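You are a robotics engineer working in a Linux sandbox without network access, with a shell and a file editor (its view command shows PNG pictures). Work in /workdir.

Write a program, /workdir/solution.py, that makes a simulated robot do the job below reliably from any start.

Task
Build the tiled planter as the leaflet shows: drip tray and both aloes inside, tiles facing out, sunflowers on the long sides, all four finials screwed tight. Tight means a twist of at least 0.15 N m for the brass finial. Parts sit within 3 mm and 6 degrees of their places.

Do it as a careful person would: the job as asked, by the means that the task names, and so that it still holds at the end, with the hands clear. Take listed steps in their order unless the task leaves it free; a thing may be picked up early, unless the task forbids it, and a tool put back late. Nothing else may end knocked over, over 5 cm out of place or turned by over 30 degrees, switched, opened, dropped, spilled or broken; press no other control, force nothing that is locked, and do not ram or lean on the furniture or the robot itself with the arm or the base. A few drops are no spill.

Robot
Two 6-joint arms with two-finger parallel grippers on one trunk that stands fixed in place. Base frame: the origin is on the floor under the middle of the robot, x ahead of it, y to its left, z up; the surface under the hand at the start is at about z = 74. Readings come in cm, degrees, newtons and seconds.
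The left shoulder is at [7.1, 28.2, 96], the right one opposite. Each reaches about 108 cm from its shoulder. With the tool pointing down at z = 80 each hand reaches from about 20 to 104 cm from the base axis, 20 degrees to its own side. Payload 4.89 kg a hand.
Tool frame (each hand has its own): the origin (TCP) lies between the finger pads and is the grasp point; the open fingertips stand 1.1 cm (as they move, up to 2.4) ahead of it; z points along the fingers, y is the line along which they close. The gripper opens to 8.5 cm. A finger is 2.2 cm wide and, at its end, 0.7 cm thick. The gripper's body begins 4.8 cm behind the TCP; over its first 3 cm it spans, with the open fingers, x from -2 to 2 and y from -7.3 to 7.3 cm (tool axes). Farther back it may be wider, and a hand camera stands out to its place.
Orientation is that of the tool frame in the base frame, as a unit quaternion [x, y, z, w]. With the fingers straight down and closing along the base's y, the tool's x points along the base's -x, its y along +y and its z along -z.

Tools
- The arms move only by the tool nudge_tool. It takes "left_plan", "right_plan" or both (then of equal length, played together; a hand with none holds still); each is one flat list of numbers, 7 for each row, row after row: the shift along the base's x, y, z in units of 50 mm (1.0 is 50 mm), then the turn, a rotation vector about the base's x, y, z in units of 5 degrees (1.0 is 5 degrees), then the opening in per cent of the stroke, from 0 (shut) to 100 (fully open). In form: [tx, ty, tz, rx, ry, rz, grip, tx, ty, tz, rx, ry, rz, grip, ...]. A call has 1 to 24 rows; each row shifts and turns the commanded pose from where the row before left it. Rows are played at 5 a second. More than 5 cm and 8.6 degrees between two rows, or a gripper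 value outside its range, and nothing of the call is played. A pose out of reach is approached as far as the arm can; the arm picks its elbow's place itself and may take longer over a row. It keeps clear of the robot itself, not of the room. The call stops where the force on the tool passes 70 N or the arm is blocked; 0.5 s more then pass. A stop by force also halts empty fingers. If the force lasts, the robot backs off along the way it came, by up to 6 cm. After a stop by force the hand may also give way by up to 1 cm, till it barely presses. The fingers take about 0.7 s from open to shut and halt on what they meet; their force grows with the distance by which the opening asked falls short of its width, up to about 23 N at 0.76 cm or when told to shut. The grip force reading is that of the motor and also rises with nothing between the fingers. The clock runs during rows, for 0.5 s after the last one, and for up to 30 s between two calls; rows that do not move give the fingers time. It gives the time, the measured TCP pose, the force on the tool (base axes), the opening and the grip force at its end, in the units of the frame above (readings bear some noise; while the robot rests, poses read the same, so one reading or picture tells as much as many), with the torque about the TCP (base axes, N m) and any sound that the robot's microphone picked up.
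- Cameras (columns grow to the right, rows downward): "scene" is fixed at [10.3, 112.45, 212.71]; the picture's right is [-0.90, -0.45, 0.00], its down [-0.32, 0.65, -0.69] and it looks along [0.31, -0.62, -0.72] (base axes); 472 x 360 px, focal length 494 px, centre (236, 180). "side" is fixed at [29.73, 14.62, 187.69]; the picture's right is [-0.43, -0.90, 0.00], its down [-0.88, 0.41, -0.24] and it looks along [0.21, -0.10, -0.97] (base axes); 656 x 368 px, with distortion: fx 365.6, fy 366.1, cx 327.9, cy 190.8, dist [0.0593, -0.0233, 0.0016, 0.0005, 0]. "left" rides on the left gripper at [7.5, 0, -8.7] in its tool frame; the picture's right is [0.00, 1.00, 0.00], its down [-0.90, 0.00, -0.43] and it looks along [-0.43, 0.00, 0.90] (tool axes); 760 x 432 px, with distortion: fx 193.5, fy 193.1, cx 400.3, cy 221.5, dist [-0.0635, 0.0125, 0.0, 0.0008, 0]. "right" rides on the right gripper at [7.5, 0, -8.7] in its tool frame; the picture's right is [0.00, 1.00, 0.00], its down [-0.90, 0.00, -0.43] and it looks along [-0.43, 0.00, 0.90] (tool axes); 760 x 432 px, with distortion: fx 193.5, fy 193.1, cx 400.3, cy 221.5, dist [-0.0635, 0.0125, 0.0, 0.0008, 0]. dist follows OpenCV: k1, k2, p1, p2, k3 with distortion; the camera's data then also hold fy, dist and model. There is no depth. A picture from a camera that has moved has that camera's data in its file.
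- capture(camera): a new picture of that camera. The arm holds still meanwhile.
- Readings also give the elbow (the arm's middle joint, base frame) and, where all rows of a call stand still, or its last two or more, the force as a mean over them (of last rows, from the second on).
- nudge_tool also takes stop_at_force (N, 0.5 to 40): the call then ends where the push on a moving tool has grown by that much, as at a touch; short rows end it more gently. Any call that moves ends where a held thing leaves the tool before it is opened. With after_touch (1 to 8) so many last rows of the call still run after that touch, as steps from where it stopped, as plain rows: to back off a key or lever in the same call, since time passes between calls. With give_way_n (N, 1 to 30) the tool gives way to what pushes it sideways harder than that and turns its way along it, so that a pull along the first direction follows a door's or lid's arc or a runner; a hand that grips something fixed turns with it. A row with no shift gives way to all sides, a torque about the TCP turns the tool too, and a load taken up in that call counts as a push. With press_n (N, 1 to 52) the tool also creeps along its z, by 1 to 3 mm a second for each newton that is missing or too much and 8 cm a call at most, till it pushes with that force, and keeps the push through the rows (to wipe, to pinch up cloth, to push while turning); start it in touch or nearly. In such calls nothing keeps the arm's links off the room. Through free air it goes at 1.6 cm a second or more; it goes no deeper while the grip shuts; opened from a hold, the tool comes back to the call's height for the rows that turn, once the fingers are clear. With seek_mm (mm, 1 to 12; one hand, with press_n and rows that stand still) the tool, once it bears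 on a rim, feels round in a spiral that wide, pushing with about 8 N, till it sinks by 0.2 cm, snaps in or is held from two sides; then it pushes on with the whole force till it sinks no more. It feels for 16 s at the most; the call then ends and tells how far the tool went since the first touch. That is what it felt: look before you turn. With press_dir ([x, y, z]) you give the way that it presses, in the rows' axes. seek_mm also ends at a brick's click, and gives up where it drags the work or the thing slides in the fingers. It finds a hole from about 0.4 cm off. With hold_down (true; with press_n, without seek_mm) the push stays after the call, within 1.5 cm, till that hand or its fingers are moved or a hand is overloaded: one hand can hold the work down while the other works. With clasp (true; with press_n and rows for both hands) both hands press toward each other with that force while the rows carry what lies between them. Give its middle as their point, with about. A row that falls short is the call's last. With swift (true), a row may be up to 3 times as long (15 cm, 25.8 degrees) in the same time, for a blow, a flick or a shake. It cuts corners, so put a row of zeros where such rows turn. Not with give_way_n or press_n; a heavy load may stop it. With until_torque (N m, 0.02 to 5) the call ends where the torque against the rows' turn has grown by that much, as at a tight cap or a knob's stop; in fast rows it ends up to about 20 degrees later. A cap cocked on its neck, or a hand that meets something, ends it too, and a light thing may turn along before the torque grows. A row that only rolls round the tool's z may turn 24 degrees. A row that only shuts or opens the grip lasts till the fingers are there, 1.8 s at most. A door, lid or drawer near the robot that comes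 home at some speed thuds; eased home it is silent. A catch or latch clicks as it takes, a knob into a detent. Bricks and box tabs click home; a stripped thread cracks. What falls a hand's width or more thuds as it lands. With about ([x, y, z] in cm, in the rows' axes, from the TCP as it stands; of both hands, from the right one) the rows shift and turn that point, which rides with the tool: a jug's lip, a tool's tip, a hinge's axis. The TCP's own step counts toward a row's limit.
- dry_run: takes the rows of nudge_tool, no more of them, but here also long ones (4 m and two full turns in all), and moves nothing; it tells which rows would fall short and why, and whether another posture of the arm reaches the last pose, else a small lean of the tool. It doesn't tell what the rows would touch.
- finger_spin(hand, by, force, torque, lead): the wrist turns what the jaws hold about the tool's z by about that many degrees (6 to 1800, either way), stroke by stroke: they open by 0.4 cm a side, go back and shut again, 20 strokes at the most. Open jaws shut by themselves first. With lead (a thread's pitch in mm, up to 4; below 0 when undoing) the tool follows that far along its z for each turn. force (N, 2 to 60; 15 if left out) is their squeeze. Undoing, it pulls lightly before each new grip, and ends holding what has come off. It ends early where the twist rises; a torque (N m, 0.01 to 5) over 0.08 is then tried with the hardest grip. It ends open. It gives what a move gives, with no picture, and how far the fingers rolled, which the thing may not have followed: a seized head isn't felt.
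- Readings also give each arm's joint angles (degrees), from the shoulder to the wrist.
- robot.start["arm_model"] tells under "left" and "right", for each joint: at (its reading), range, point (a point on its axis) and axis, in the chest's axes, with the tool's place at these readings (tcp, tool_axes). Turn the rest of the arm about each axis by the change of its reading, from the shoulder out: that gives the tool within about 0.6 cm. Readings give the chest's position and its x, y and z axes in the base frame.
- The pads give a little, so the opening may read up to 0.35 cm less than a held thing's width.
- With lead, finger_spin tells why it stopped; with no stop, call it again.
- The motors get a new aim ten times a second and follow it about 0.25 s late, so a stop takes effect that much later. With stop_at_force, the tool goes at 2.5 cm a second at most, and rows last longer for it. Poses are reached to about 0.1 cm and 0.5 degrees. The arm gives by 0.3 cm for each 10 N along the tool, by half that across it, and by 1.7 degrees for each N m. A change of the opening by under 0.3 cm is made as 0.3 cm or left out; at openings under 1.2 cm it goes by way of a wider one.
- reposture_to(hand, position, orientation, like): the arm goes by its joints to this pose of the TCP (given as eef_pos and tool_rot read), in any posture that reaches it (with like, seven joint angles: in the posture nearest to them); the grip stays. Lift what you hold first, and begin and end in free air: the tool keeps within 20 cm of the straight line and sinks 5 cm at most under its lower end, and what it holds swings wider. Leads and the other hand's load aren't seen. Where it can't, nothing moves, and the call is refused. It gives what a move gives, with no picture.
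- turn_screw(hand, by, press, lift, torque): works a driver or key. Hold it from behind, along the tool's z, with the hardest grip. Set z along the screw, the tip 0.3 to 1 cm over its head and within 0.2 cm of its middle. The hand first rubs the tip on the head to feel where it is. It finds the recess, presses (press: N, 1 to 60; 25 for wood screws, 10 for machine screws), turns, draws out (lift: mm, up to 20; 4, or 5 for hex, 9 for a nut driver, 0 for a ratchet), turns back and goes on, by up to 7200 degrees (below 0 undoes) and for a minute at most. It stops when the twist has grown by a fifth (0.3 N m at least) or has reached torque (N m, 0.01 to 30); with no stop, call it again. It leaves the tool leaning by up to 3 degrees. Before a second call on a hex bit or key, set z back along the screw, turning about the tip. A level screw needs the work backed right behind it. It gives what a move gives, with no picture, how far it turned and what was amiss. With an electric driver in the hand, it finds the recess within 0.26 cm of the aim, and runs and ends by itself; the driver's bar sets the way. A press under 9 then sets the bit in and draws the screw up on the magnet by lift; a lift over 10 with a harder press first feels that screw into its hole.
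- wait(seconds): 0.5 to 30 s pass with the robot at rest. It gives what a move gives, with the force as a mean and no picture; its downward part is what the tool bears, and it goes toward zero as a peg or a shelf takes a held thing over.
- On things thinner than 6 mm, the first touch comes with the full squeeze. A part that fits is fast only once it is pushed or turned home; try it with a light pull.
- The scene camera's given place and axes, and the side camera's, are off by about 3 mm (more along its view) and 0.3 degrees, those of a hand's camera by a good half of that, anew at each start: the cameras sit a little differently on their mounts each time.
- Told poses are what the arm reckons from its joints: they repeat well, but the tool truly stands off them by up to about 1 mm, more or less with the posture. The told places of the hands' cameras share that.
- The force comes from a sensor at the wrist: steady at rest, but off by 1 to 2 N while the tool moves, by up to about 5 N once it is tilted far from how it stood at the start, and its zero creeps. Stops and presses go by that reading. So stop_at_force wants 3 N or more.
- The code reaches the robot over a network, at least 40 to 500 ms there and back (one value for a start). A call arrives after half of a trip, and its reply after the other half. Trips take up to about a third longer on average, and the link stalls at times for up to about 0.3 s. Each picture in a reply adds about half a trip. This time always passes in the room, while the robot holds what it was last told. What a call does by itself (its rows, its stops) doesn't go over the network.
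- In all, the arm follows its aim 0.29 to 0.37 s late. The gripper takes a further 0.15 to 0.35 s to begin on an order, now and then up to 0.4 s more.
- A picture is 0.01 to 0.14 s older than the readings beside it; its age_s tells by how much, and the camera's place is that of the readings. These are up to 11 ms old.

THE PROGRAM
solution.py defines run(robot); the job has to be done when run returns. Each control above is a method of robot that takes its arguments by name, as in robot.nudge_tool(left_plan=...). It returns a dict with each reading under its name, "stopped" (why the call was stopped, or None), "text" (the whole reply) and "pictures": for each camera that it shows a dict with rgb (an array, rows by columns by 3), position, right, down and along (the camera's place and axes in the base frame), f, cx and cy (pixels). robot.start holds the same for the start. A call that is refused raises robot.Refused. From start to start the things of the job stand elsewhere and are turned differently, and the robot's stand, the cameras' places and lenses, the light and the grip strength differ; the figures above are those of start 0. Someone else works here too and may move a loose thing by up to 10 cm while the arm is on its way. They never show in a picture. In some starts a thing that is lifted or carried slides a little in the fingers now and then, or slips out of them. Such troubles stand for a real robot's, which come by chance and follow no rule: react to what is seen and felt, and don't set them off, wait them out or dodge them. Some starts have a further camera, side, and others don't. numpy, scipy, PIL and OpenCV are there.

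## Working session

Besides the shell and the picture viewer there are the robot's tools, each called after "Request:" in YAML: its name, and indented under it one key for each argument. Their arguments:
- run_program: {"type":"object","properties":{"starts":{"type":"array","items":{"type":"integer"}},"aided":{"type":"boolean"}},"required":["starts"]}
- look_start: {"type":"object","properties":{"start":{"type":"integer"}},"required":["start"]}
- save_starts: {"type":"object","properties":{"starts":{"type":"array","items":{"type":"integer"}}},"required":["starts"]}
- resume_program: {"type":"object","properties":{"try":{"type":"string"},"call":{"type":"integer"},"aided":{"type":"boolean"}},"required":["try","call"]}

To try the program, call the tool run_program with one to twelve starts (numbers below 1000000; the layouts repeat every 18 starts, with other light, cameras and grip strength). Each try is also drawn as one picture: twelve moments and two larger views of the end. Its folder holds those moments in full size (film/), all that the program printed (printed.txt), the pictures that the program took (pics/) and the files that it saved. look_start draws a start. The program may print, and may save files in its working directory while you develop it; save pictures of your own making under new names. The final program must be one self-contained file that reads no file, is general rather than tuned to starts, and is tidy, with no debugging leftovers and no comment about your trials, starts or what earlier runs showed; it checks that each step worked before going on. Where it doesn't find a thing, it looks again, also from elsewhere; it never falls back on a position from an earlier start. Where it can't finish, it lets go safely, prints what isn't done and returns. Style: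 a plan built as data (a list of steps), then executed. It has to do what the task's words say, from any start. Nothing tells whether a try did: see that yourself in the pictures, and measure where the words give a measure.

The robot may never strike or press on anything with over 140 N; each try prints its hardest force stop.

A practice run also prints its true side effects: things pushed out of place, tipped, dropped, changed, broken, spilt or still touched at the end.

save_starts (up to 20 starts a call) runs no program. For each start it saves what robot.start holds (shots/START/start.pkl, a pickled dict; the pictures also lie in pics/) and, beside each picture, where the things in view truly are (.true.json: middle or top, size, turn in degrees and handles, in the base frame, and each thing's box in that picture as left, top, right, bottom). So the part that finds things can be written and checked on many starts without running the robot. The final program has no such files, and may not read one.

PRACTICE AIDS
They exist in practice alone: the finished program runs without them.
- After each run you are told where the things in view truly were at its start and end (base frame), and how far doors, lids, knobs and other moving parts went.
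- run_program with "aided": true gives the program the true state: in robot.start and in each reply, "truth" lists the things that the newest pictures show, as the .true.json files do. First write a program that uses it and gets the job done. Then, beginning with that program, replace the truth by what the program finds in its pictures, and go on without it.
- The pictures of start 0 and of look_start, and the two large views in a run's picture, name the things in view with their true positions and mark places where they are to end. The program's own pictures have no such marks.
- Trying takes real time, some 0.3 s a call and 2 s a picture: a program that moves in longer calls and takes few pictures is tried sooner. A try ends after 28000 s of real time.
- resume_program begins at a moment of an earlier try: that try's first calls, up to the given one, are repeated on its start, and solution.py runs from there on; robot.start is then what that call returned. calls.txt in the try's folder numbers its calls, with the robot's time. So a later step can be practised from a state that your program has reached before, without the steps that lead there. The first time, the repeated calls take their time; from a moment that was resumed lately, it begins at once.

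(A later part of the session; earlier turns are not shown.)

```bash
cd /workdir && cat src/30_vision.py src/35_finding.py
```

```text
# ---------------------------------------------------------------------------------------------
# Pictures
# ---------------------------------------------------------------------------------------------

WOOD = 4.88, 0.31, 0.34


class View:
    """A picture with its camera. `mount` corrects the told camera pose; `screens` block the view."""

    def __init__(self, picture, mount=None, screens=()):
        self.rgb = np.asarray(picture["rgb"])
        left, _, right = np.linalg.svd(np.array([picture[k] for k in ("right", "down", "along")]).T)
        self.told = shift(*picture["position"])
        self.told[:3, :3] = left @ right
        self.focal = np.array([picture["f"], picture.get("fy", picture["f"])])
        self.centre = np.array([picture["cx"], picture["cy"]]) - 0.5
        self.lens = np.asarray(picture.get("dist", np.zeros(5)), float)
        self.mount = np.eye(4) if mount is None else mount
        self.screened = self.cover(screens)
        logs = np.log(cv2.GaussianBlur(self.rgb.astype(np.float32), (0, 0), 0.6) + 25.0)
        red, green, blue = np.moveaxis(logs, -1, 0)
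        self.tones = np.dstack([(red + green + blue) / 3, 1.6 * (red - green),
                                0.8 * ((red + green) / 2 - blue)])

    @property
    def pose(self):
        return self.told @ self.mount

    @property
    def eye(self):
        return self.pose[:3, 3]

    def project(self, points):
        """Pixels of points; those behind the camera or far to its side come out off the picture."""
        local = apply(inverse(self.pose), points)
        depth = np.maximum(local[..., 2], 1e-3)
        x, y = local[..., 0] / depth, local[..., 1] / depth
        k1, k2, p1, p2, k3 = self.lens
        r = np.minimum(x * x + y * y, 7.0)
        gain = 1 + r * (k1 + r * (k2 + r * k3))
        bent = np.stack([x * gain + 2 * p1 * x * y + p2 * (r + 2 * x * x),
                         y * gain + 2 * p2 * x * y + p1 * (r + 2 * y * y)], -1)
        return np.clip(bent * self.focal + self.centre, -1e4, 1e4)

    def cover(self, bodies):
        """The mask of the pixels that bodies may cover."""
        mask = np.zeros(self.rgb.shape[:2], np.uint8)
        for body in bodies:
            for solid in body.shape.solids:
                points = apply(body.pose, solid.outline_points)
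                points = points[(points - self.eye) @ self.pose[:3, 2] > 0.5]
                if len(points) > 2:
                    hull = cv2.convexHull(np.round(self.project(points)).astype(np.int32))
                    cv2.fillConvexPoly(mask, hull, 255)
        return cv2.dilate(mask, np.ones((5, 5), np.uint8))

    def shows(self, pixels, mask=None, border=2):
        """Whether pixels lie in the picture and off a mask, by default that of the screens."""
        size = np.array(self.rgb.shape[1::-1])
        inside = np.all((pixels >= border) & (pixels < size - 1 - border), axis=-1)
        return inside & (self.sample(self.screened if mask is None else mask, pixels) == 0)

    def tints(self):
        """The tones, less those of the table's wood: brightness, redness and yellowness."""
        spots = lattice(np.arange(45, 100, 1.5), np.arange(-55, 55, 1.5), [TABLE])
        pixels = self.project(spots[unit(self.eye - spots)[:, 2] > 0.35])
        tones = self.sample(self.tones, pixels[self.shows(pixels)])
        wood = tones[(tones[:, 1] > 0.14) & (tones[:, 2] > 0.2)]
        return self.tones - np.median(wood if len(wood) > 20 else [WOOD], axis=0).astype(np.float32)

    @staticmethod
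    def sample(image, pixels):
        flat = pixels.reshape(-1, 2).astype(np.float32)
        grid = np.pad(flat, ((0, 1024 - len(flat) % 1024), (0, 0))).reshape(-1, 1024, 2)
        values = cv2.remap(image, grid, None, cv2.INTER_LINEAR, borderMode=cv2.BORDER_REPLICATE)
        return values.reshape(-1, *image.shape[2:])[:len(flat)].reshape(
            *pixels.shape[:-1], *image.shape[2:])


# ---------------------------------------------------------------------------------------------
# Fitting shapes to the edges in pictures
# ---------------------------------------------------------------------------------------------

class Trace:
    """The visible edge points of a body in a view, and the picture's edges across each of them."""

    PEAKS = 5
    FAINT = 0.035

    def __init__(self, body, view, reach, others=()):
        self.body, self.view = body, view
        eye = view.eye
        points, tangents, weights = body.shape.outline(apply(inverse(body.pose), eye))
        world = apply(body.pose, points)
        pixels = view.project(world)
        along = view.project(apply(body.pose, points + 0.01 * tangents)) - pixels
        seen = view.shows(pixels, border=4) & ~body.hides(world, eye, 0.02)
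        for other in others:
            seen[seen] = ~other.hides(world[seen], eye, 0.03)
        self.points, self.pixels, along = points[seen], pixels[seen], along[seen]
        pitch = np.linalg.norm(along, axis=1) * EDGE_STEP / 0.01
        self.weights = weights[seen] * np.minimum(pitch / 3.0, 1.5)
        along = unit(along)
        self.across = along[:, ::-1] * [1, -1]
        self._find_edges(along, reach)

    def _find_edges(self, along, reach):
        steps = np.arange(-reach - 1.5, reach + 1.6, 0.5)
        line = self.pixels[:, None] + steps[:, None] * self.across[:, None]
        tones = sum(self.view.sample(self.view.tones, line + k * along[:, None])
                    for k in (-1.5, 0.0, 1.5)) / 3
        slope = np.linalg.norm(tones[:, 3:] - tones[:, :-3], axis=-1)
        before, here, after = slope[:, :-2], slope[:, 1:-1], slope[:, 2:]
        peak = (here >= before) & (here > after)
        where = steps[1:-4] + 0.75 + 0.25 * (before - after) / np.minimum(
            before - 2 * here + after, -1e-9)
        strength = np.where(peak, here ** 2 / (here ** 2 + self.FAINT ** 2), 0.0)
        strength *= np.sqrt(here / np.maximum(slope.max(1, initial=0), 1e-6)[:, None])
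        best = np.argsort(-strength, axis=1)[:, :self.PEAKS]
        self.offsets = np.take_along_axis(np.where(peak, where, 0.0), best, 1)
        self.strengths = np.take_along_axis(strength, best, 1)

    def moved(self):
        """How far each point has gone across its edge since the picture was searched."""
        pixels = self.view.project(apply(self.body.pose, self.points))
        return np.einsum("ij,ij->i", pixels - self.pixels, self.across)


class Freedom:
    """A pose that a fit may change. `spread` is the prior along `axes`; 0 holds an axis fast."""

    def __init__(self, holders, field, spread, axes=None):
        self.holders, self.field = holders, field
        first = getattr(holders[0], field)
        self.axes = first if axes is None else axes
        self.offset = inverse(self.axes) @ first
        self.spread = np.asarray(spread, float)
        self.free = self.spread > 0
        self.size = int(self.free.sum())

    def set(self, values):
        step = np.zeros(6)
        step[self.free] = values * self.spread[self.free]
        pose = nudged(self.axes, step) @ self.offset
        for holder in self.holders:
            setattr(holder, self.field, pose)


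class Fit:
    """Moves the free poses till the bodies' edges lie on the pictures' edges."""

    def __init__(self, pairs, freedoms, others=(), reach=(7, 3, 2), search=None):
        self.freedoms = freedoms
        self.values = np.zeros(sum(freedom.size for freedom in freedoms))
        self.score, self.support = 0.0, 0.0
        self.doubt = np.concatenate([freedom.spread[freedom.free] for freedom in freedoms])
        for count, width in enumerate(reach):
            self.traces = [Trace(body, view, width, [o for o in others if o is not body])
                           for body, view in pairs]
            if sum(len(trace.points) for trace in self.traces) < 12:
                return
            self._round(width, search if count == 0 else None)

    def _set(self, values):
        ends = np.cumsum([freedom.size for freedom in self.freedoms])
        for freedom, end in zip(self.freedoms, ends):
            freedom.set(values[end - freedom.size:end])

    def _moved(self, values):
        self._set(values)
        return np.concatenate([trace.moved() for trace in self.traces])

    def _round(self, width, search):
        offsets, strengths, weights = (np.concatenate([getattr(t, name) for t in self.traces])
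                                       for name in ("offsets", "strengths", "weights"))
        count = len(self.values)
        slopes = np.stack([self._moved(self.values + 0.01 * row) / 0.01 for row in np.eye(count)], 1)

        def agreement(step, blur):
            misses = offsets - (slopes @ step)[:, None]
            return strengths * np.exp(-0.5 * (misses / blur) ** 2)

        step = np.zeros(count)
        if search is not None:
            step = max(search, key=lambda s: weights @ agreement(s, 1.1).max(1))
        widest = 1.2 if search is not None else max(width / 2.5, 0.7)
        for blur in np.geomspace(widest, 0.6, 12):
            shares = agreement(step, blur)
            shares /= shares.sum(1, keepdims=True) + 0.25
            shares *= weights[:, None] / (blur ** 2 + 0.6)
            normal = slopes.T @ (slopes * shares.sum(1)[:, None]) + np.eye(count)
            step = np.linalg.solve(normal, slopes.T @ (shares * offsets).sum(1) - self.values)
        self.support = weights.sum()
        self.score = weights @ agreement(step, 0.7).max(1) / self.support
        spread = np.concatenate([freedom.spread[freedom.free] for freedom in self.freedoms])
        self.doubt = np.sqrt(np.diag(np.linalg.inv(normal))) * spread
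        self.values = self.values + step
        self._set(self.values)


# ---------------------------------------------------------------------------------------------
# Finding things on the table
# ---------------------------------------------------------------------------------------------

# Ranges of brightness, redness and yellowness, relative to the table's wood.
COLOURS = {
    "wood": [((-0.8, 0.4), (-0.14, 0.2), (-0.14, 0.14))],
    "walnut": [((-3, -0.4), (-0.3, 0.14), (-0.4, 0.04))],
    "cream": [((0.2, 3), (-0.33, -0.07), (-0.29, -0.05))],
    "zinc": [((-0.7, 0.7), (-0.6, -0.28), (-0.6, -0.26))],
    "paper": [((0.1, 3), (-0.5, -0.18), (-0.5, -0.22))],
    "plant": [((-1.2, 0.4), (0.26, 2), (-0.1, 0.3)), ((-1.5, 0.3), (-2, -0.46), (-0.13, 0.25))],
    "brass": [((-1.2, 1.5), (-0.3, 0.3), (0.12, 2))],
    "sunflower": [((-1.5, 0.5), (-2, -0.36), (-0.17, 2)), ((-1.5, 1), (-2, 0.2), (0.17, 2))],
    "daisy": [((-1.5, 0.5), (-1.0, -0.05), (-2, -0.36))],
}
MOTIFS = {"sunflower": 4, "daisy": 2}
CELL = 0.3
FAIR_FIT, PRESENT = 0.4, 0.35


def likeness(tints, colour):
    """From 0 to 1: how well tints match a colour."""
    softness = np.float32([0.2, 0.08, 0.08])
    return np.max([np.clip(0.5 + np.minimum(tints - low, high - tints) / softness, 0, 1).min(-1)
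                   for low, high in (np.float32(ranges).T for ranges in COLOURS[colour])], axis=0)


def edge_field(images):
    """Edges as complex numbers: the doubled direction, with a length that saturates at 1."""
    slopes = [cv2.Sobel(image, cv2.CV_32F, 0, 1) + 1j * cv2.Sobel(image, cv2.CV_32F, 1, 0)
              for image in images]
    return sum(slope ** 2 for slope in slopes) / (sum(abs(slope) ** 2 for slope in slopes) + 0.08)


def resting(x, y, yaw, stance):
    return placed(x, y, TABLE, yaw) @ stance.pose


def guesses(kind, stances, x, y, yaw):
    return [Thing(kind, resting(x, y, yaw + stance.period * k / stance.starts, stance))
            for stance in stances for k in range(stance.starts)]


def overlaps(thing, others):
    inner = thing.middle + 0.6 * (thing.skin[::3] - thing.middle)
    return any(np.mean(other.distance(inner) < 0) > 0.1 for other in neighbours(thing, others))


def level_axes(body):
    """Axes like the room's, through the middle of a body."""
    return shift(*body.middle)


def best_views(body, views, count):
    def worth(view):
        shown = view.shows(view.project(body.skin[::7])).mean()
        return shown ** 2 / np.linalg.norm(view.eye - body.middle)
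    return [view for view in sorted(views, key=worth, reverse=True)[:count] if worth(view) > 0]


def neighbours(body, bodies):
    return [other for other in bodies if other is not body and
            np.linalg.norm(other.middle - body.middle) < body.shape.radius + other.shape.radius + 14]


def stance_of(thing):
    """The stance that a thing is nearest to."""
    return min(thing.kind.stances or BASE.stances,
               key=lambda stance: abs(stance.pose[2, 2] - abs(thing.pose[2, 2])))


def resting_freedom(body, spread, sway=0.0):
    """The freedom of a thing on the table; `sway` allows for the arm's errors in height and tilt."""
    twist = min(np.degrees(spread / np.linalg.norm(np.ptp(body.corners, axis=0)[:2])) * 2.5, 20)
    if not stance_of(body).period:
        twist = 0
    return Freedom([body], "pose", [spread, spread, sway, 2 * sway, 2 * sway, twist], level_axes(body))


def search_grid(freedom):
    """Steps to try along a freedom's first two axes."""
    steps = np.linspace(-1.5, 1.5, 9)
    return np.pad(lattice(steps, steps), ((0, 0), (0, freedom.size - 2)))


def fit_resting(body, views, others, spread, reach):
    freedom = resting_freedom(body, spread)
    return Fit([(body, view) for view in views], [freedom], neighbours(body, others), reach,
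               search_grid(freedom))


def best_guess(trials, views, others):
    scores = [fit_resting(thing, views, others, 0.4, (6, 3, 2)).score for thing in trials]
    return max(scores), trials[np.argmax(scores)]


def rack_under(tiles):
    """The rack lies under the row of tiles, across them."""
    middles = np.array([tile.middle for tile in tiles])
    along = np.linalg.svd(middles[:, :2] - middles[:, :2].mean(0))[2][0]
    ends = middles[[np.argmin(middles[:, :2] @ along), np.argmax(middles[:, :2] @ along)]]
    return Thing(RACK, placed(*ends.mean(0)[:2], TABLE, np.degrees(np.arctan2(*along[::-1]))))


def paint_shares(pose, views, others):
    """The share of each motif's colours on the face of a tile that looks along the pose's -y."""
    face = lattice(np.linspace(-3.2, 3.2, 15), [-TILE_HALF_DEPTH], np.linspace(0.6, 7.0, 15))
    points = apply(pose, face)
    shares, total = np.zeros(len(MOTIFS)), 0.0
    for view in views:
        pixels, sight = view.project(points), view.eye - points
        facing = unit(sight) @ -pose[:3, 1]
        shown = view.shows(pixels) & (facing > 0.25)
        for other in others:
            shown[shown] = ~other.hides(points[shown], view.eye, -0.1)
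        weights = (facing * 400 / np.sum(sight ** 2, 1))[shown]
        tints = view.sample(view.tints, pixels[shown])
        shares += [weights @ likeness(tints, motif) for motif in MOTIFS]
        total += weights.sum()
    return shares / (total + 3)


def read_motif(tile, views, others):
    """Names a tile's flower if it shows, and turns the tile's pose so that -y is the painted face."""
    poses = tile.pose, tile.pose @ turn(z=180)
    shares = np.array([paint_shares(pose, views, neighbours(tile, others)) for pose in poses])
    side, motif = np.unravel_index(shares.argmax(), shares.shape)
    note(f"   motif {shares.round(2).tolist()}", 2)  # dev
    if shares.max() > 0.15 + np.sort(shares, axis=None)[-2]:
        tile.motif, tile.pose = list(MOTIFS)[motif], poses[side]


class Board:
    """A part of the table as seen from above, pieced together from several views."""

    def __init__(self, views, xs, ys):
        self.views = views
        self.xs, self.ys = np.arange(*xs, CELL), np.arange(*ys, CELL)
        self.size = len(self.xs), len(self.ys)

    def masks(self, known):
        return [view.screened | view.cover(known) for view in self.views]

    def layer(self, height, cue, masks):
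        """The mean over the views of a cue at a height, and the views' total weight."""
        points = lattice(self.xs, self.ys, [TABLE + height]).astype(np.float32)
        total, weights = 0.0, 0.0
        for view, mask in zip(self.views, masks):
            sight = view.eye - points
            steep = sight[:, 2] / np.linalg.norm(sight, axis=1)
            near = steep > 0.38
            pixels = np.full((len(points), 2), -9.0)
            pixels[near] = view.project(points[near])
            weight = (view.shows(pixels, mask) * steep ** 2).reshape(self.size)
            tints = view.sample(view.tints, pixels).reshape(*self.size, 3)
            if cue == "edges":
                weight = cv2.erode(weight, np.ones((3, 3)))
                total = total + weight * edge_field(cv2.split(tints))
            else:
                total = total + weight * likeness(tints, cue)
            weights = weights + weight
        return total / (weights + 0.1), weights

    @staticmethod
    def stencil(kind, stance, height, yaw):
        """What the cue should look like around the thing's place, at one height."""
        count = int((kind.shape.radius + 3) / CELL)
        steps = np.arange(-count, count + 1) * CELL
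        points = apply(inverse(turn(z=yaw) @ stance.pose), lattice(steps, steps, [height]))
        inside = (kind.shape.distance(points) < 0).reshape(len(steps), -1).astype(np.float32)
        if stance.cue == "edges":
            field = edge_field([cv2.GaussianBlur(inside, (0, 0), 0.7)])
            return field / abs(field).sum()
        around = cv2.dilate(inside, np.ones((9, 9))) - cv2.dilate(inside, np.ones((3, 3)))
        return inside / inside.sum() - 0.6 * around / around.sum()

    def peaks(self, kind, stance, masks, tabletop):
        """The likeliest places of a kind in a stance, as (evidence, x, y, yaw)."""
        layers = [self.layer(height, stance.cue, masks)[0] for height in stance.heights]
        margin = int((kind.shape.radius + 3) / CELL)
        padded = [fft.next_fast_len(n + margin) for n in self.size]
        spectra = [fft.fft2(layer.astype(np.complex64), padded) for layer in layers]
        pitch = min(15, 40 / kind.shape.radius + 1.5)
        yaws = np.arange(0, stance.period, pitch) if stance.period and stance.starts == 1 else [0]
        best, best_yaw = np.full(self.size, -1.0), np.zeros(self.size)
        for yaw in yaws:
            product = sum(spectrum * fft.fft2(self.stencil(kind, stance, height, yaw), padded).conj()
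                          for spectrum, height in zip(spectra, stance.heights))
            score = np.roll(fft.ifft2(product).real, margin, (0, 1))[:self.size[0], :self.size[1]]
            best_yaw[score > best] = yaw
            best = np.maximum(best, score)
        best /= len(layers)
        best[tabletop.room(lattice(self.xs, self.ys)).reshape(self.size) == 0] = 0
        apart = max(11, 2 * int(np.ptp(kind.shape.corners[:, :2], axis=0).min() / CELL * 0.8) + 1)
        i, j = np.nonzero((best == ndimage.maximum_filter(best, min(apart, 31))) & (best > 0.1))
        return sorted(zip(best[i, j], self.xs[i], self.ys[j], best_yaw[i, j]), reverse=True)

    def find(self, kind, count, known, stances, tabletop):
        """Up to `count` things of a kind that aren't among the known ones, the surest first."""
        masks = self.masks(known)
        candidates = []
        for stance in stances if count else ():
            for evidence, x, y, yaw in self.peaks(kind, stance, masks, tabletop)[:count + 7]:
                trials = guesses(kind, [stance], x, y, yaw)
                score, thing = best_guess(trials, best_views(trials[0], self.views, 4), known)
                candidates.append((score + evidence, score, thing))
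        found = []
        for _, score, thing in sorted(candidates, key=lambda candidate: -candidate[0]):
            note(f"   {kind.name} {score:.2f} {_ - score:.2f} {thing.middle.round(1)}", 2)  # dev
            if len(found) < count and score > FAIR_FIT and not overlaps(thing, known + found):
                found.append(thing)
        for tile in found if kind is TILE else ():
            read_motif(tile, self.views, known + found)
        return found

    def find_leaflet(self):
        """The leaflet's foot is a line with paper behind it, and wood before it and at its ends."""
        paper, wood = (np.float32(self.layer(0.0, cue, self.masks([]))[0])
                       for cue in ("paper", "wood"))
        steps = np.arange(-90, 91) * CELL
        places = []
        for yaw in np.arange(-30, 31, 3.0):
            u, v, _ = apply(turn(z=-yaw), lattice(steps, steps, [0])).T.reshape(3, len(steps), -1)
            along = abs(v) < LEAFLET_HALF_WIDTH
            strips = [(paper - wood, along & (abs(u - 1.5) < 1.5)), (wood, along & (abs(u + 1) < 1)),
                      (wood, ~along & (abs(v) < LEAFLET_HALF_WIDTH + 3) & (abs(u - 1.5) < 1.5))]
            score = np.prod([cv2.filter2D(image, -1, np.float32(strip / strip.sum())).clip(0)
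                             for image, strip in strips], axis=0)
            i, j = np.unravel_index(score.argmax(), self.size)
            places.append((score[i, j], self.xs[i], self.ys[j], yaw))
        _, x, y, yaw = max(places)
        leaflet = Thing(LEAFLET, placed(x, y, TABLE, yaw))
        note(f"leaflet {show(leaflet.pose)} {_:.2f}", 2)  # dev
        fit = fit_resting(leaflet, self.views, [], 0.8, (8, 4, 3))
        note(f"leaflet {show(leaflet.pose)} {fit.score:.2f}", 2)  # dev
        return [leaflet] if fit.score > FAIR_FIT / 2 else []


class Tabletop:
    """The table's top, the wall at its right end, and the clutter at its back."""

    CLUTTER_HEIGHT = 12.0

    def __init__(self, board):
        self.origin = np.array([board.xs[0], board.ys[0]])
        wood, weights = board.layer(0.0, "wood", board.masks([]))
        patches, _ = ndimage.label(ndimage.binary_opening((wood > 0.4) & (weights > 0.25), iterations=3))
        sizes = np.bincount(patches.ravel())
        rows, columns = np.nonzero((patches > 0) & (sizes[patches] > 0.1 * sizes[1:].max()))
        top = cv2.fillConvexPoly(np.zeros(board.size, np.uint8),
                                 cv2.convexHull(np.int32(np.c_[columns, rows])), 1)
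        self.depth = ndimage.distance_transform_edt(np.pad(top, 1))[1:-1, 1:-1] * CELL
        self.wall = board.ys[int(np.percentile(columns, 0.2))] - 1.5
        self.back_rows = board.xs > board.xs[int(np.percentile(rows, 0.5))] + 40
        self.clutter = np.zeros(board.size, np.float32)

    def find_clutter(self, board, known):
        wood, weights = board.layer(0.0, "wood", board.masks(known))
        clutter = ndimage.binary_opening((weights > 0.25) & (wood < 0.25), iterations=4)
        clutter &= self.back_rows[:, None] & (board.ys > self.wall + 3)
        self.clutter = np.float32(clutter * (TABLE + self.CLUTTER_HEIGHT))

    def room(self, points):
        """How far points are from the edge of the top."""
        cells = (np.moveaxis(points[..., :2], -1, 0).reshape(2, -1) - self.origin[:, None]) / CELL
        return ndimage.map_coordinates(self.depth, cells, order=0).reshape(points.shape[:-1])
```

```bash
cd /workdir && cat src/40_arm.py src/50_planning.py
```

```text
# ---------------------------------------------------------------------------------------------
# The arms
# ---------------------------------------------------------------------------------------------

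UPPER_ARM, FOREARM, WRIST_OFFSET, WRIST, HAND = 42.5, 39.2, 13.33, 10.0, 24.2
MAX_STRETCH, MAX_ROLL = 80.7, 168.0
LINK_RADIUS = 6.0
DOWN = turn(y=180)
ROW_SHIFT, ROW_TURN, ROWS_PER_CALL = 3.5, 8.0, 24


class Setback(Exception):
    """A step has gone wrong in a way that a new attempt may mend."""


def pointing(x, y, z, yaw=0.0):
    """A tool pose with the fingers down. At a yaw of 0 the camera is on the robot's side."""
    return placed(x, y, z, yaw) @ DOWN


def lean_of(poses):
    return angle_between(poses[..., :3, 2], -UP)


def yaw_and_tilt(pose):
    """Splits a tool's attitude into a turn about the vertical and one about the tool's x and y."""
    below = -pose[2, :3]
    tilt = unit(np.cross(below, UP)) * angle_between(below, UP)
    return yaw_of(pose @ turn(*-tilt) @ DOWN), tilt


class Posture:
    """How an arm stands, elbow up, for each of some tool poses."""

    def __init__(self, shoulder, poses):
        poses = np.reshape(poses, (-1, 4, 4))
        along = poses[:, :3, 2]
        wrist = poses[:, :3, 3] - HAND * along - shoulder
        aside = np.arcsin(np.minimum(WRIST_OFFSET / np.hypot(*wrist.T[:2]), 1))
        heading = np.arctan2(wrist[:, 1], wrist[:, 0]) + np.sign(shoulder[1]) * aside
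        self.ahead = np.c_[np.cos(heading), np.sin(heading), 0 * heading]
        axis = unit(np.cross(along, np.cross(UP, self.ahead)))
        pivot = wrist - WRIST * axis
        far, high = np.sum(pivot * self.ahead, 1), pivot[:, 2]
        self.stretch = np.hypot(far, high)
        bend = (UPPER_ARM ** 2 + self.stretch ** 2 - FOREARM ** 2) / (2 * UPPER_ARM * self.stretch)
        rise = np.arctan2(high, far) + np.arccos(np.clip(bend, -1, 1))
        elbow = UPPER_ARM * (np.cos(rise)[:, None] * self.ahead + np.sin(rise)[:, None] * UP)
        cuff = far[:, None] * self.ahead + high[:, None] * UP
        self.roll = np.degrees(np.arctan2(np.sum(np.cross(axis, poses[:, :3, 0]) * along, 1),
                                          -np.sum(axis * poses[:, :3, 0], 1)))
        joints = wrist - 3 * along, wrist, pivot + 5 * axis, pivot, cuff, elbow
        self.links = shoulder + np.concatenate(
            [np.linspace(a, b, 4, axis=1) for a, b in zip(joints, joints[1:])], axis=1)
        self.possible = ((self.stretch < MAX_STRETCH) & (abs(self.roll) < MAX_ROLL)
                         & (pivot[:, 0] > 18))


class Link:
    """The line to the robot, with its latest readings."""

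    def __init__(self, robot):
        self.robot, self.readings = robot, robot.start

    def call(self, control, **arguments):
        try:
            reply = getattr(self.robot, control)(**arguments)
        except self.robot.Refused as refusal:
            raise Setback(f"the robot refused a call ({refusal})") from None
        _STATE["calls"] += 1  # dev
        _STATE["truth"] = reply.get("truth") or _STATE.get("truth")  # dev
        self.readings = {**self.readings, **reply}
        return reply


class Arm:
    """One arm. `aim` is the pose last commanded, and `mount` corrects its camera's told pose."""

    def __init__(self, link, name):
        self.link, self.name = link, name
        start = link.robot.start
        self.shoulder = np.add(start["chest position"], start["arm_model"][name]["point"][0])
        self.side = np.sign(self.shoulder[1])
        self.aim, self.grip = self.pose, self.opening
        self.home = pointing(46, 40 * self.side + 3, 108)
        self.mount, self.views = np.eye(4), []
        self.load, self.grasp = None, None

    def reading(self, name):
        return np.array(self.link.readings[f"{self.name}_{name}"])

    @property
    def pose(self):
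        pose = shift(*self.reading("eef_pos"))
        pose[:3, :3] = Rotation.from_quat(self.reading("tool_rot")).as_matrix()
        return pose

    @property
    def opening(self):
        return float(np.clip(self.reading("opening"), 0, STROKE))

    @property
    def bodies(self):
        return [Body(gripper(round(self.opening, 1)), self.pose), Body(HOUSING, self.pose)]

    def posture(self, poses):
        return Posture(self.shoulder, poses)

    def slack(self, points):
        """How much farther out than the points the hand could stand with its fingers down."""
        way = points - self.shoulder
        far = np.sqrt(np.maximum(MAX_STRETCH ** 2 - (way[..., 2] + HAND) ** 2, 0))
        return np.hypot(far + WRIST, WRIST_OFFSET) - np.linalg.norm(way[..., :2], axis=-1)

    def path(self, start, goal, step=ROW_SHIFT):
        """Poses from start to goal. The tilt changes evenly, so a load isn't tipped on the way."""
        (yaw, tilt), (end_yaw, end_tilt) = yaw_and_tilt(start), yaw_and_tilt(goal)
        roll = np.diff(self.posture([start, goal]).roll)[0]
        swing = roll + wrap(end_yaw - yaw - roll)
        way = goal[:3, 3] - start[:3, 3]
        turning = np.hypot(swing, np.linalg.norm(end_tilt - tilt))
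        count = 1 + int(max(np.linalg.norm(way) / step, turning / (0.85 * ROW_TURN)))
        return np.array([placed(*start[:3, 3] + share * way, yaw + share * swing) @ DOWN
                         @ turn(*tilt + share * (end_tilt - tilt))
                         for share in np.linspace(0, 1, count + 1)])

    def command(self, control, **arguments):
        """Runs a control, and returns why it was stopped, if it was."""
        stopped = self.link.call(control, **arguments)["stopped"]
        error = inverse(self.aim) @ self.pose
        error = np.r_[error[:3, 3], rotation_vector(error)]
        close = np.linalg.norm(error[:3]) < 0.25 and np.linalg.norm(error[3:]) < 0.8
        plain = control == "nudge_tool" and "press_n" not in arguments
        self.aim = nudged(self.aim, 0.35 * error) if close and plain and not stopped else self.pose
        if control == "finger_spin":
            self.grip = self.opening
        note(f"    {self.name} {control} {[k for k in arguments if 'plan' not in k]} t{self.link.readings['time']} {show(self.pose)} o{self.opening} F{self.reading('ft_force').tolist()} M{self.reading('moment').tolist()} {stopped or ''} {[x for x in self.link.readings['text'].split(chr(10)) if not x.startswith(('left_', 'right_', 'chest', 'time', 'stop', 'left j', 'right j'))] or ''}", 3)  # dev
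        return stopped

    def play(self, poses, **options):
        """Runs through poses and rests for a row; returns why it was stopped, if it was."""
        poses = [*poses, poses[-1]]
        while poses:
            rows = []
            while poses and len(rows) < 7 * ROWS_PER_CALL:
                way = poses[0][:3, 3] - self.aim[:3, 3]
                twist = rotation_vector(poses[0] @ inverse(self.aim))
                excess = max(np.linalg.norm(way) / (1.3 * ROW_SHIFT), np.linalg.norm(twist) / ROW_TURN)
                if excess > 1:
                    way, twist = way / np.ceil(excess), twist / np.ceil(excess)
                else:
                    poses.pop(0)
                rows += [*way / 5, *twist / 5, 100 * self.grip / STROKE]
                place = self.aim[:3, 3] + way
                self.aim = turn(*twist) @ self.aim
                self.aim[:3, 3] = place
            stopped = self.command("nudge_tool", **{f"{self.name}_plan": list(map(float, rows))},
                                   **options)
            if stopped:
                return stopped
        return None

    def glide(self, goal, step=ROW_SHIFT, **options):
        return self.play(self.path(self.aim, goal, step)[1:], **options)

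    def settle(self, goal):
        """Goes to a pose close by, and takes up what is left of the way."""
        for _ in range(4):
            error = inverse(goal) @ self.pose
            if np.linalg.norm(error[:3, 3]) < 0.045 and np.linalg.norm(rotation_vector(error)) < 0.25:
                return
            self.glide(goal, 1.0)

    def lower(self, goal, careful, force):
        """Goes down till it touches, slowly over the last `careful` cm; returns the height left."""
        slow = raised(goal, min(careful, max(self.aim[2, 3] - goal[2, 3], 0)))
        self.play([*self.path(self.aim, slow, 0.5)[1:], *self.path(slow, goal, 0.15)[1:]],
                  stop_at_force=force)
        return self.pose[2, 3] - goal[2, 3]

    def set_grip(self, opening):
        self.grip = min(opening, STROKE)
        self.play([self.aim])

    def picture(self):
        _STATE["pics"] += 1  # dev
        return self.link.call("capture", camera=self.name)["pictures"][self.name]
# ---------------------------------------------------------------------------------------------
# Planning: the hands come and go from above, so a map of heights tells what is in their way
# ---------------------------------------------------------------------------------------------

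MAX_LEAN = 57.0
MARGIN_COSTS = {0.05: 6.0, 0.2: 3.0, 0.5: 1.2, 1.0: 0.0}
TRAVEL_MARGIN = 1.5
PICK_RISE = 9.0
SLIDE_HEIGHT = 0.6


def approach_opening(grasp):
    return round(min(grasp.width + max(1.7, 0.4 * grasp.width), STROKE), 1)


def release_opening(grasp):
    return round(np.clip(1.19 * grasp.width, 1.3, STROKE), 1)


def taut(values):
    """A string drawn tight over the values."""
    values = np.array(values, float)
    for _ in range(len(values) ** 2):
        values[1:-1] = np.maximum(values[1:-1], (values[:-2] + values[2:]) / 2)
    return values


class Terrain:
    """The heights of some bodies and of the table's clutter."""

    STEP = CELL / 2

    def __init__(self, tabletop, bodies):
        self.origin, self.wall = tabletop.origin, tabletop.wall
        self.heights = tabletop.clutter.repeat(2, 0).repeat(2, 1)
        self.widened = {}
        for body in bodies:
            for solid in body.shape.solids:
                self._add(solid, body.pose)

    def cells(self, points, pool=1):
        cells = ((points[..., :2] - self.origin) / self.STEP + 0.5).astype(int)
        return np.moveaxis(np.clip(cells, 0, np.subtract(self.heights.shape, 1)) // pool, -1, 0)

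    def _add(self, solid, pose):
        rows, columns = (np.arange(min(n), max(n) + 1) for n in self.cells(apply(pose, solid.corners)))
        planes = solid.planes @ inverse(pose)
        slopes = np.where(abs(planes[:, 2]) < 1e-3, 1e-3, planes[:, 2])
        spots = self.origin + lattice(rows, columns) * self.STEP
        levels = -(spots @ planes[:, :2].T + planes[:, 3]) / slopes
        top = levels[:, slopes > 0].min(1)
        top[top < levels[:, slopes < 0].max(1)] = 0
        patch = self.heights[rows[0]:rows[-1] + 1, columns[0]:columns[-1] + 1]
        patch[:] = np.maximum(patch, top.reshape(patch.shape))

    def shortfall(self, points, margin):
        """How much higher each row of points must be to keep a margin from everything."""
        pool = max(1, int(margin))
        if margin not in self.widened:
            size = 2 * int(round(margin / self.STEP / pool)) + 1
            coarse = ndimage.maximum_filter(self.heights, pool, origin=-(pool // 2))[::pool, ::pool]
            wide = cv2.dilate(coarse, cv2.getStructuringElement(cv2.MORPH_ELLIPSE, (size, size)))
            self.widened[margin] = np.maximum(wide + 0.7 * min(margin, 1.5), TABLE + 0.06)
        return (self.widened[margin][tuple(self.cells(points, pool))] - points[..., 2]).max(-1)

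    def hindrance(self, posture, tools):
        """For an arm's links and its hand's housing: the shortfall, and the reach into the wall."""
        housing = apply_each(tools, HOUSING.skin[::4])
        shortfall = np.maximum(self.shortfall(posture.links - LINK_RADIUS * UP, LINK_RADIUS),
                               self.shortfall(housing - 0.5 * UP, TRAVEL_MARGIN))
        rightmost = np.minimum(posture.links[..., 1].min(1) - LINK_RADIUS, housing[..., 1].min(1) - 4)
        return shortfall, self.wall - rightmost

    def is_free(self, shape, poses, margin):
        """Whether a shape has room on the table at each of some poses."""
        points = apply_each(np.array(poses), shape.skin)
        points[..., 2] = TABLE + 0.1
        return self.shortfall(points, margin) < 0


class Place(Body):
    """Where a thing is to go. It is guided over the last `entry` of its way down, it may be let go
    `drop` too high where the hand has no room, and the hand may lean by `lean` at most."""

    def __init__(self, kind, pose, carrier=None, entry=0.0, drop=0.0, lean=MAX_LEAN):
        super().__init__(kind.shape, pose, carrier)
        self.kind, self.entry, self.drop, self.lean = kind, entry, drop, lean


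# How an arm can hold a thing at some pose: `hand` is the tool's pose in the thing's axes.
Option = namedtuple("Option", "cost arm grasp hand drop")

# One pick and place.
Leg = namedtuple("Leg", "cost pick place")


class Planner:
    """Knows where the things are, and works out how to move them."""

    def __init__(self, arms):
        self.arms = arms
        self.things = []
        self.tabletop = None
        self.reserved = []

    def of_kind(self, kind):
        return [thing for thing in self.things if thing.kind is kind]

    @property
    def base(self):
        return self.of_kind(BASE)[0]

    def standing(self, without=()):
        loads = [arm.load for arm in self.arms]
        return [thing for thing in self.things
                if thing not in without and thing not in loads and not thing.lost]

    def terrain(self, without=()):
        return Terrain(self.tabletop, self.standing(without))

    def other(self, arm):
        return next(other for other in self.arms if other is not arm)

    def comfort(self, arm, tools, terrain, rise):
        """The cost of an arm's posture at tool poses and up to `rise` above; inf where impossible."""
        low, high = arm.posture(tools), arm.posture(raised(tools, rise))
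        shortfall, overhang = terrain.hindrance(low, tools)
        idle = self.other(arm)
        parked = np.vstack([idle.posture(idle.home).links[0], apply(idle.home, HOUSING.skin[::40]),
                            apply(idle.home, gripper(STROKE).corners)])
        apart = cKDTree(parked).query(high.links)[0].min(1)
        cost = np.maximum(high.stretch - 76, 0) / 2 + (low.roll / 130) ** 2
        usable = low.possible & high.possible & (shortfall < 0) & (overhang < 0) & (apart > 14)
        return np.where(usable, cost, np.inf)

    def options(self, place, terrain, opening, rise, grasps=None, arms=None):
        """The best way for each arm and each grasp to hold a thing at a place."""
        options = {}
        for number, grasp in enumerate(grasps or place.kind.grasps):
            hands = np.array(place.kind.turns) @ grasp.pose
            hands = hands[lean_of(place.pose @ hands) < place.lean]
            if not len(hands):
                continue
            tools = place.pose @ hands
            comforts = {arm: self.comfort(arm, tools, terrain, rise) for arm in arms or self.arms}
            usable = np.isfinite(np.min(list(comforts.values()), axis=0))
            points = apply_each(tools[usable], gripper(opening(grasp)).skin)
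            costs, drops = np.full(len(tools), np.inf), np.zeros(len(tools))
            for margin, penalty in MARGIN_COSTS.items():
                drop = np.full(len(tools), np.inf)
                drop[usable] = np.maximum(terrain.shortfall(points, margin), 0)
                cost = np.where(drop <= place.drop, penalty + 4 * drop, np.inf)
                drops[cost < costs] = drop[cost < costs]
                costs = np.minimum(costs, cost)
            costs += grasp.cost + lean_of(tools) / 15 + 2 * np.maximum(-tools[:, 2, 0], 0)
            for arm, comfort in comforts.items():
                best = np.argmin(costs + comfort)
                if np.isfinite(costs[best] + comfort[best]):
                    options[arm, number] = Option(costs[best] + comfort[best], arm, grasp,
                                                  hands[best], drops[best])
        return options

    def picks(self, thing, terrain):
        return self.options(Place(thing.kind, thing.pose), terrain, approach_opening, PICK_RISE)

    def stations(self, thing, goal, terrain):
        """Free places to set a thing down on its way to a goal, the handiest first."""
        kind = thing.kind
        stances = [stance for stance in kind.stances if stance.pose[2, 2] > 0.9
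                   or abs(stance.pose[2, 2] - abs(thing.pose[2, 2])) < 0.3]
        if kind is TILE:
            stances = stances[1:]
            yield from self.empty_slots(thing)
        spots = lattice(np.arange(42, 96, 2.0), np.arange(-52, 54, 2.0), [TABLE + 0.1])
        crowding = sum(terrain.shortfall(spots[:, None], margin) > 0 for margin in (4.0, 6.0, 9.0))
        effort = (0.5 * np.linalg.norm(spots - thing.middle, axis=1) + 9 * crowding
                  + 0.5 * np.linalg.norm(spots - goal.middle, axis=1))
        effort[(terrain.shortfall(spots[:, None], 3.0) > 0) | (self.tabletop.room(spots) < 4)] = np.inf
        while np.isfinite(effort).any():
            spot = spots[effort.argmin()]
            effort[np.linalg.norm(spots - spot, axis=1) < 5] = np.inf
            for stance in stances:
                for yaw in np.arange(0, max(stance.period, 1), 90):
                    place = Place(kind, resting(*spot[:2], yaw_of(goal.pose) + yaw, stance))
                    if (self.tabletop.room(place.corners).min() > 2
                            and terrain.is_free(kind.shape, [place.pose], 2.0)[0]
                            and not self.intrudes(place, self.reserved)):
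                        yield place

    def empty_slots(self, tile):
        for rack in self.of_kind(RACK):
            for x in SLOTS:
                for yaw in (90, -90):
                    place = Place(TILE, placed(x, 0, RACK_FLOOR, yaw), rack, entry=1.8)
                    if all(np.linalg.norm(other.middle - place.middle) > 2.5
                           for other in self.of_kind(TILE) if other is not tile):
                        yield place

    def join(self, one, picks, other, puts, terrain):
        """The cheapest leg between two places, given the options at each."""
        legs = [Leg(picks[key].cost + puts[key].cost, picks[key], other) for key in picks if key in puts]
        slides = any(leg.pick.grasp.sags for leg in legs) and terrain.is_free(
            one.shape, self.sweep(one.pose, other.pose), 0.5).all()
        return min((leg for leg in legs if slides or not leg.pick.grasp.sags),
                   key=lambda leg: leg.cost, default=Leg(np.inf, None, other))

    @staticmethod
    def sweep(start, goal, count=9):
        """The poses of a thing that slides evenly from start to goal."""
        way, twist = goal[:3, 3] - start[:3, 3], rotation_vector(goal @ inverse(start))
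        return [shift(*share * way) @ about(start[:3, 3], turn(*share * twist)) @ start
                for share in np.linspace(0, 1, count)]

    def direct(self, thing, goal):
        terrain = self.terrain([thing])
        puts = self.options(goal, terrain, release_opening, goal.entry + 2)
        return self.join(thing, self.picks(thing, terrain), goal, puts, terrain)

    def route(self, thing, goal, detour=False):
        """The first leg of the way to a goal; with `detour` the way must lead over a station."""
        terrain = self.terrain([thing])
        picks = self.picks(thing, terrain)
        puts = self.options(goal, terrain, release_opening, goal.entry + 2)
        direct = self.join(thing, picks, goal, puts, terrain)
        if not picks or not puts or (direct.pick and not detour):
            return direct
        firsts, lasts, routes = [], [], []
        for count, station in zip(range(120), self.stations(thing, goal, terrain)):
            options = self.options(station, terrain, approach_opening, PICK_RISE)
            first = self.join(thing, picks, station, options, terrain)
            last = self.join(station, options, goal, puts, terrain)
            firsts += [(first, options)] if first.pick else []
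            lasts += [(station, options, last.cost)] if last.pick else []
            if first.pick and last.pick:
                routes.append(first._replace(cost=first.cost + last.cost + 0.05 * count))
            if len(routes) > 3:
                break
        routes = routes or [
            first._replace(cost=first.cost + cost + 0.1 * rank
                           + self.join(first.place, options, station, others, terrain).cost)
            for rank, (first, options) in enumerate(firsts[:30]) for station, others, cost in lasts[:10]]
        return min((leg for leg in routes if np.isfinite(leg.cost)), key=lambda leg: leg.cost,
                   default=Leg(np.inf, None, goal))

    @staticmethod
    def gaps(body, poses):
        """How far a body is, seen from above, from the base at each of some poses."""
        hull = cv2.convexHull(np.float32(body.corners[:, :2]))[:, 0]
        hull = cv2.approxPolyDP(hull, 0.15, True)[:, 0]
        rim = np.vstack([np.linspace(a, b, 2 + int(np.linalg.norm(b - a) / 1.5))
                         for a, b in zip(hull, np.roll(hull, 1, 0))])
        poses = np.reshape(poses, (-1, 4, 4))
        local = (rim - poses[:, None, :2, 3]) @ poses[:, :2, :2]
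        beyond = abs(local) - BASE.shape.corners[:, :2].max(0)
        return np.linalg.norm(np.maximum(beyond, 0), axis=-1).min(1)

    def intrudes(self, body, sweep):
        """Whether a body is in the way of the base, which slides along `sweep` to be built on."""
        gaps = self.gaps(body, sweep)
        return len(gaps) and (gaps.min() < 0.9 or gaps[-1] < (6.0 if body.kind is FINIAL else 1.3))

    def site(self):
        """Where to build: the hand by the rack must reach all rods, and the other the middle."""
        base, rack = self.base, self.of_kind(RACK)[0]
        near, far = sorted(self.arms, key=lambda arm: np.linalg.norm(arm.shoulder - rack.middle))
        steps = lattice(*[np.arange(-24, 24.1, 1.5)] * 2, np.arange(-90, 91, 10))
        poses = np.tile(np.eye(4), (len(steps), 1, 1))
        poses[:, :3, :3] = Rotation.from_euler("z", steps[:, 2:] + yaw_of(base.pose), True).as_matrix()
        poses[:, :3, 3] = base.pose[:3, 3] + steps * (1, 1, 0)
        rods = np.array([(x, y, ROD_TOP + POST_HEIGHT + 1) for x, y in RODS])
        usable = ((near.slack(apply_each(poses, rods)).min(1) > 0.5)
                  & (far.slack(poses[:, :3, 3] + 20 * UP) > 0.5)
                  & (self.tabletop.room(apply_each(poses, BASE.shape.corners[:8])).min(1) > 2))
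        for thing in self.of_kind(RACK) + self.of_kind(LEAFLET):
            usable[usable] = self.gaps(thing, poses[usable]) > 1.3
        efforts = np.hypot(*steps.T[:2]) + abs(steps[:, 2]) / 12 + 8 * steps.any(1)
        movable = [thing for thing in self.things
                   if thing.kind not in (BASE, RACK, LEAFLET, TILE)]
        prices = {thing: (4 if thing.kind is FINIAL else 7 + thing.shape.radius)
                  if self.picks(thing, self.terrain([thing])) else 100 for thing in movable}
        for thing in movable:
            efforts[usable] += prices[thing] * (self.gaps(thing, poses[usable]) < 1.3) * 0.99
        best = np.inf, [base.pose]
        for index in np.flatnonzero(usable)[np.argsort(efforts[usable])][:400]:
            sweep = self.sweep(base.pose, poses[index])
            cost = (np.hypot(*steps[index, :2]) + abs(steps[index, 2]) / 12 + 8 * steps[index].any()
                    + sum(prices.get(thing, np.inf) for thing in self.standing([base])
                          if self.intrudes(thing, sweep)))
            best = min(best, (cost, sweep), key=lambda entry: entry[0])
            if efforts[index] > best[0]:
                break
        note(f"site {show(base.pose)} -> {show(best[1][-1])} cost {best[0]:.1f}")  # dev
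        return best[1]

    def way(self, arm, goal, terrain, opening):
        """Poses from above where the arm is to above a goal, as low as is clear of everything."""
        tools = arm.path(arm.aim, goal, 1.5)
        points = np.vstack([gripper(round(max(width, arm.opening * bool(arm.load)), 1)).skin[::2]
                            for width in (arm.opening, opening)])
        if arm.load:
            points = np.vstack([points, apply(arm.load.offset, arm.load.shape.skin)])
        points = np.vstack([points, [0, 0, fingertip(opening)]])
        for _ in range(4):
            posture = arm.posture(tools)
            shortfall, overhang = terrain.hindrance(posture, tools)
            tools[1:-1, :3, 3] += (taut(np.maximum(overhang, 0))[:, None] * Y - posture.ahead
                                   * taut(np.maximum(posture.stretch - MAX_STRETCH, 0))[:, None])[1:-1]
            moved = apply_each(tools, points)
            shortfall = np.max([shortfall, terrain.shortfall(moved, TRAVEL_MARGIN),
                                TABLE + 1.5 - moved[..., 2].min(1)], axis=0)
            needed = ndimage.maximum_filter1d(tools[:, 2, 3] + shortfall, 3 if _ == 0 else 1)
            tools[:, 2, 3] = taut(np.maximum(needed, tools[:, 2, 3]))
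        return tools
```

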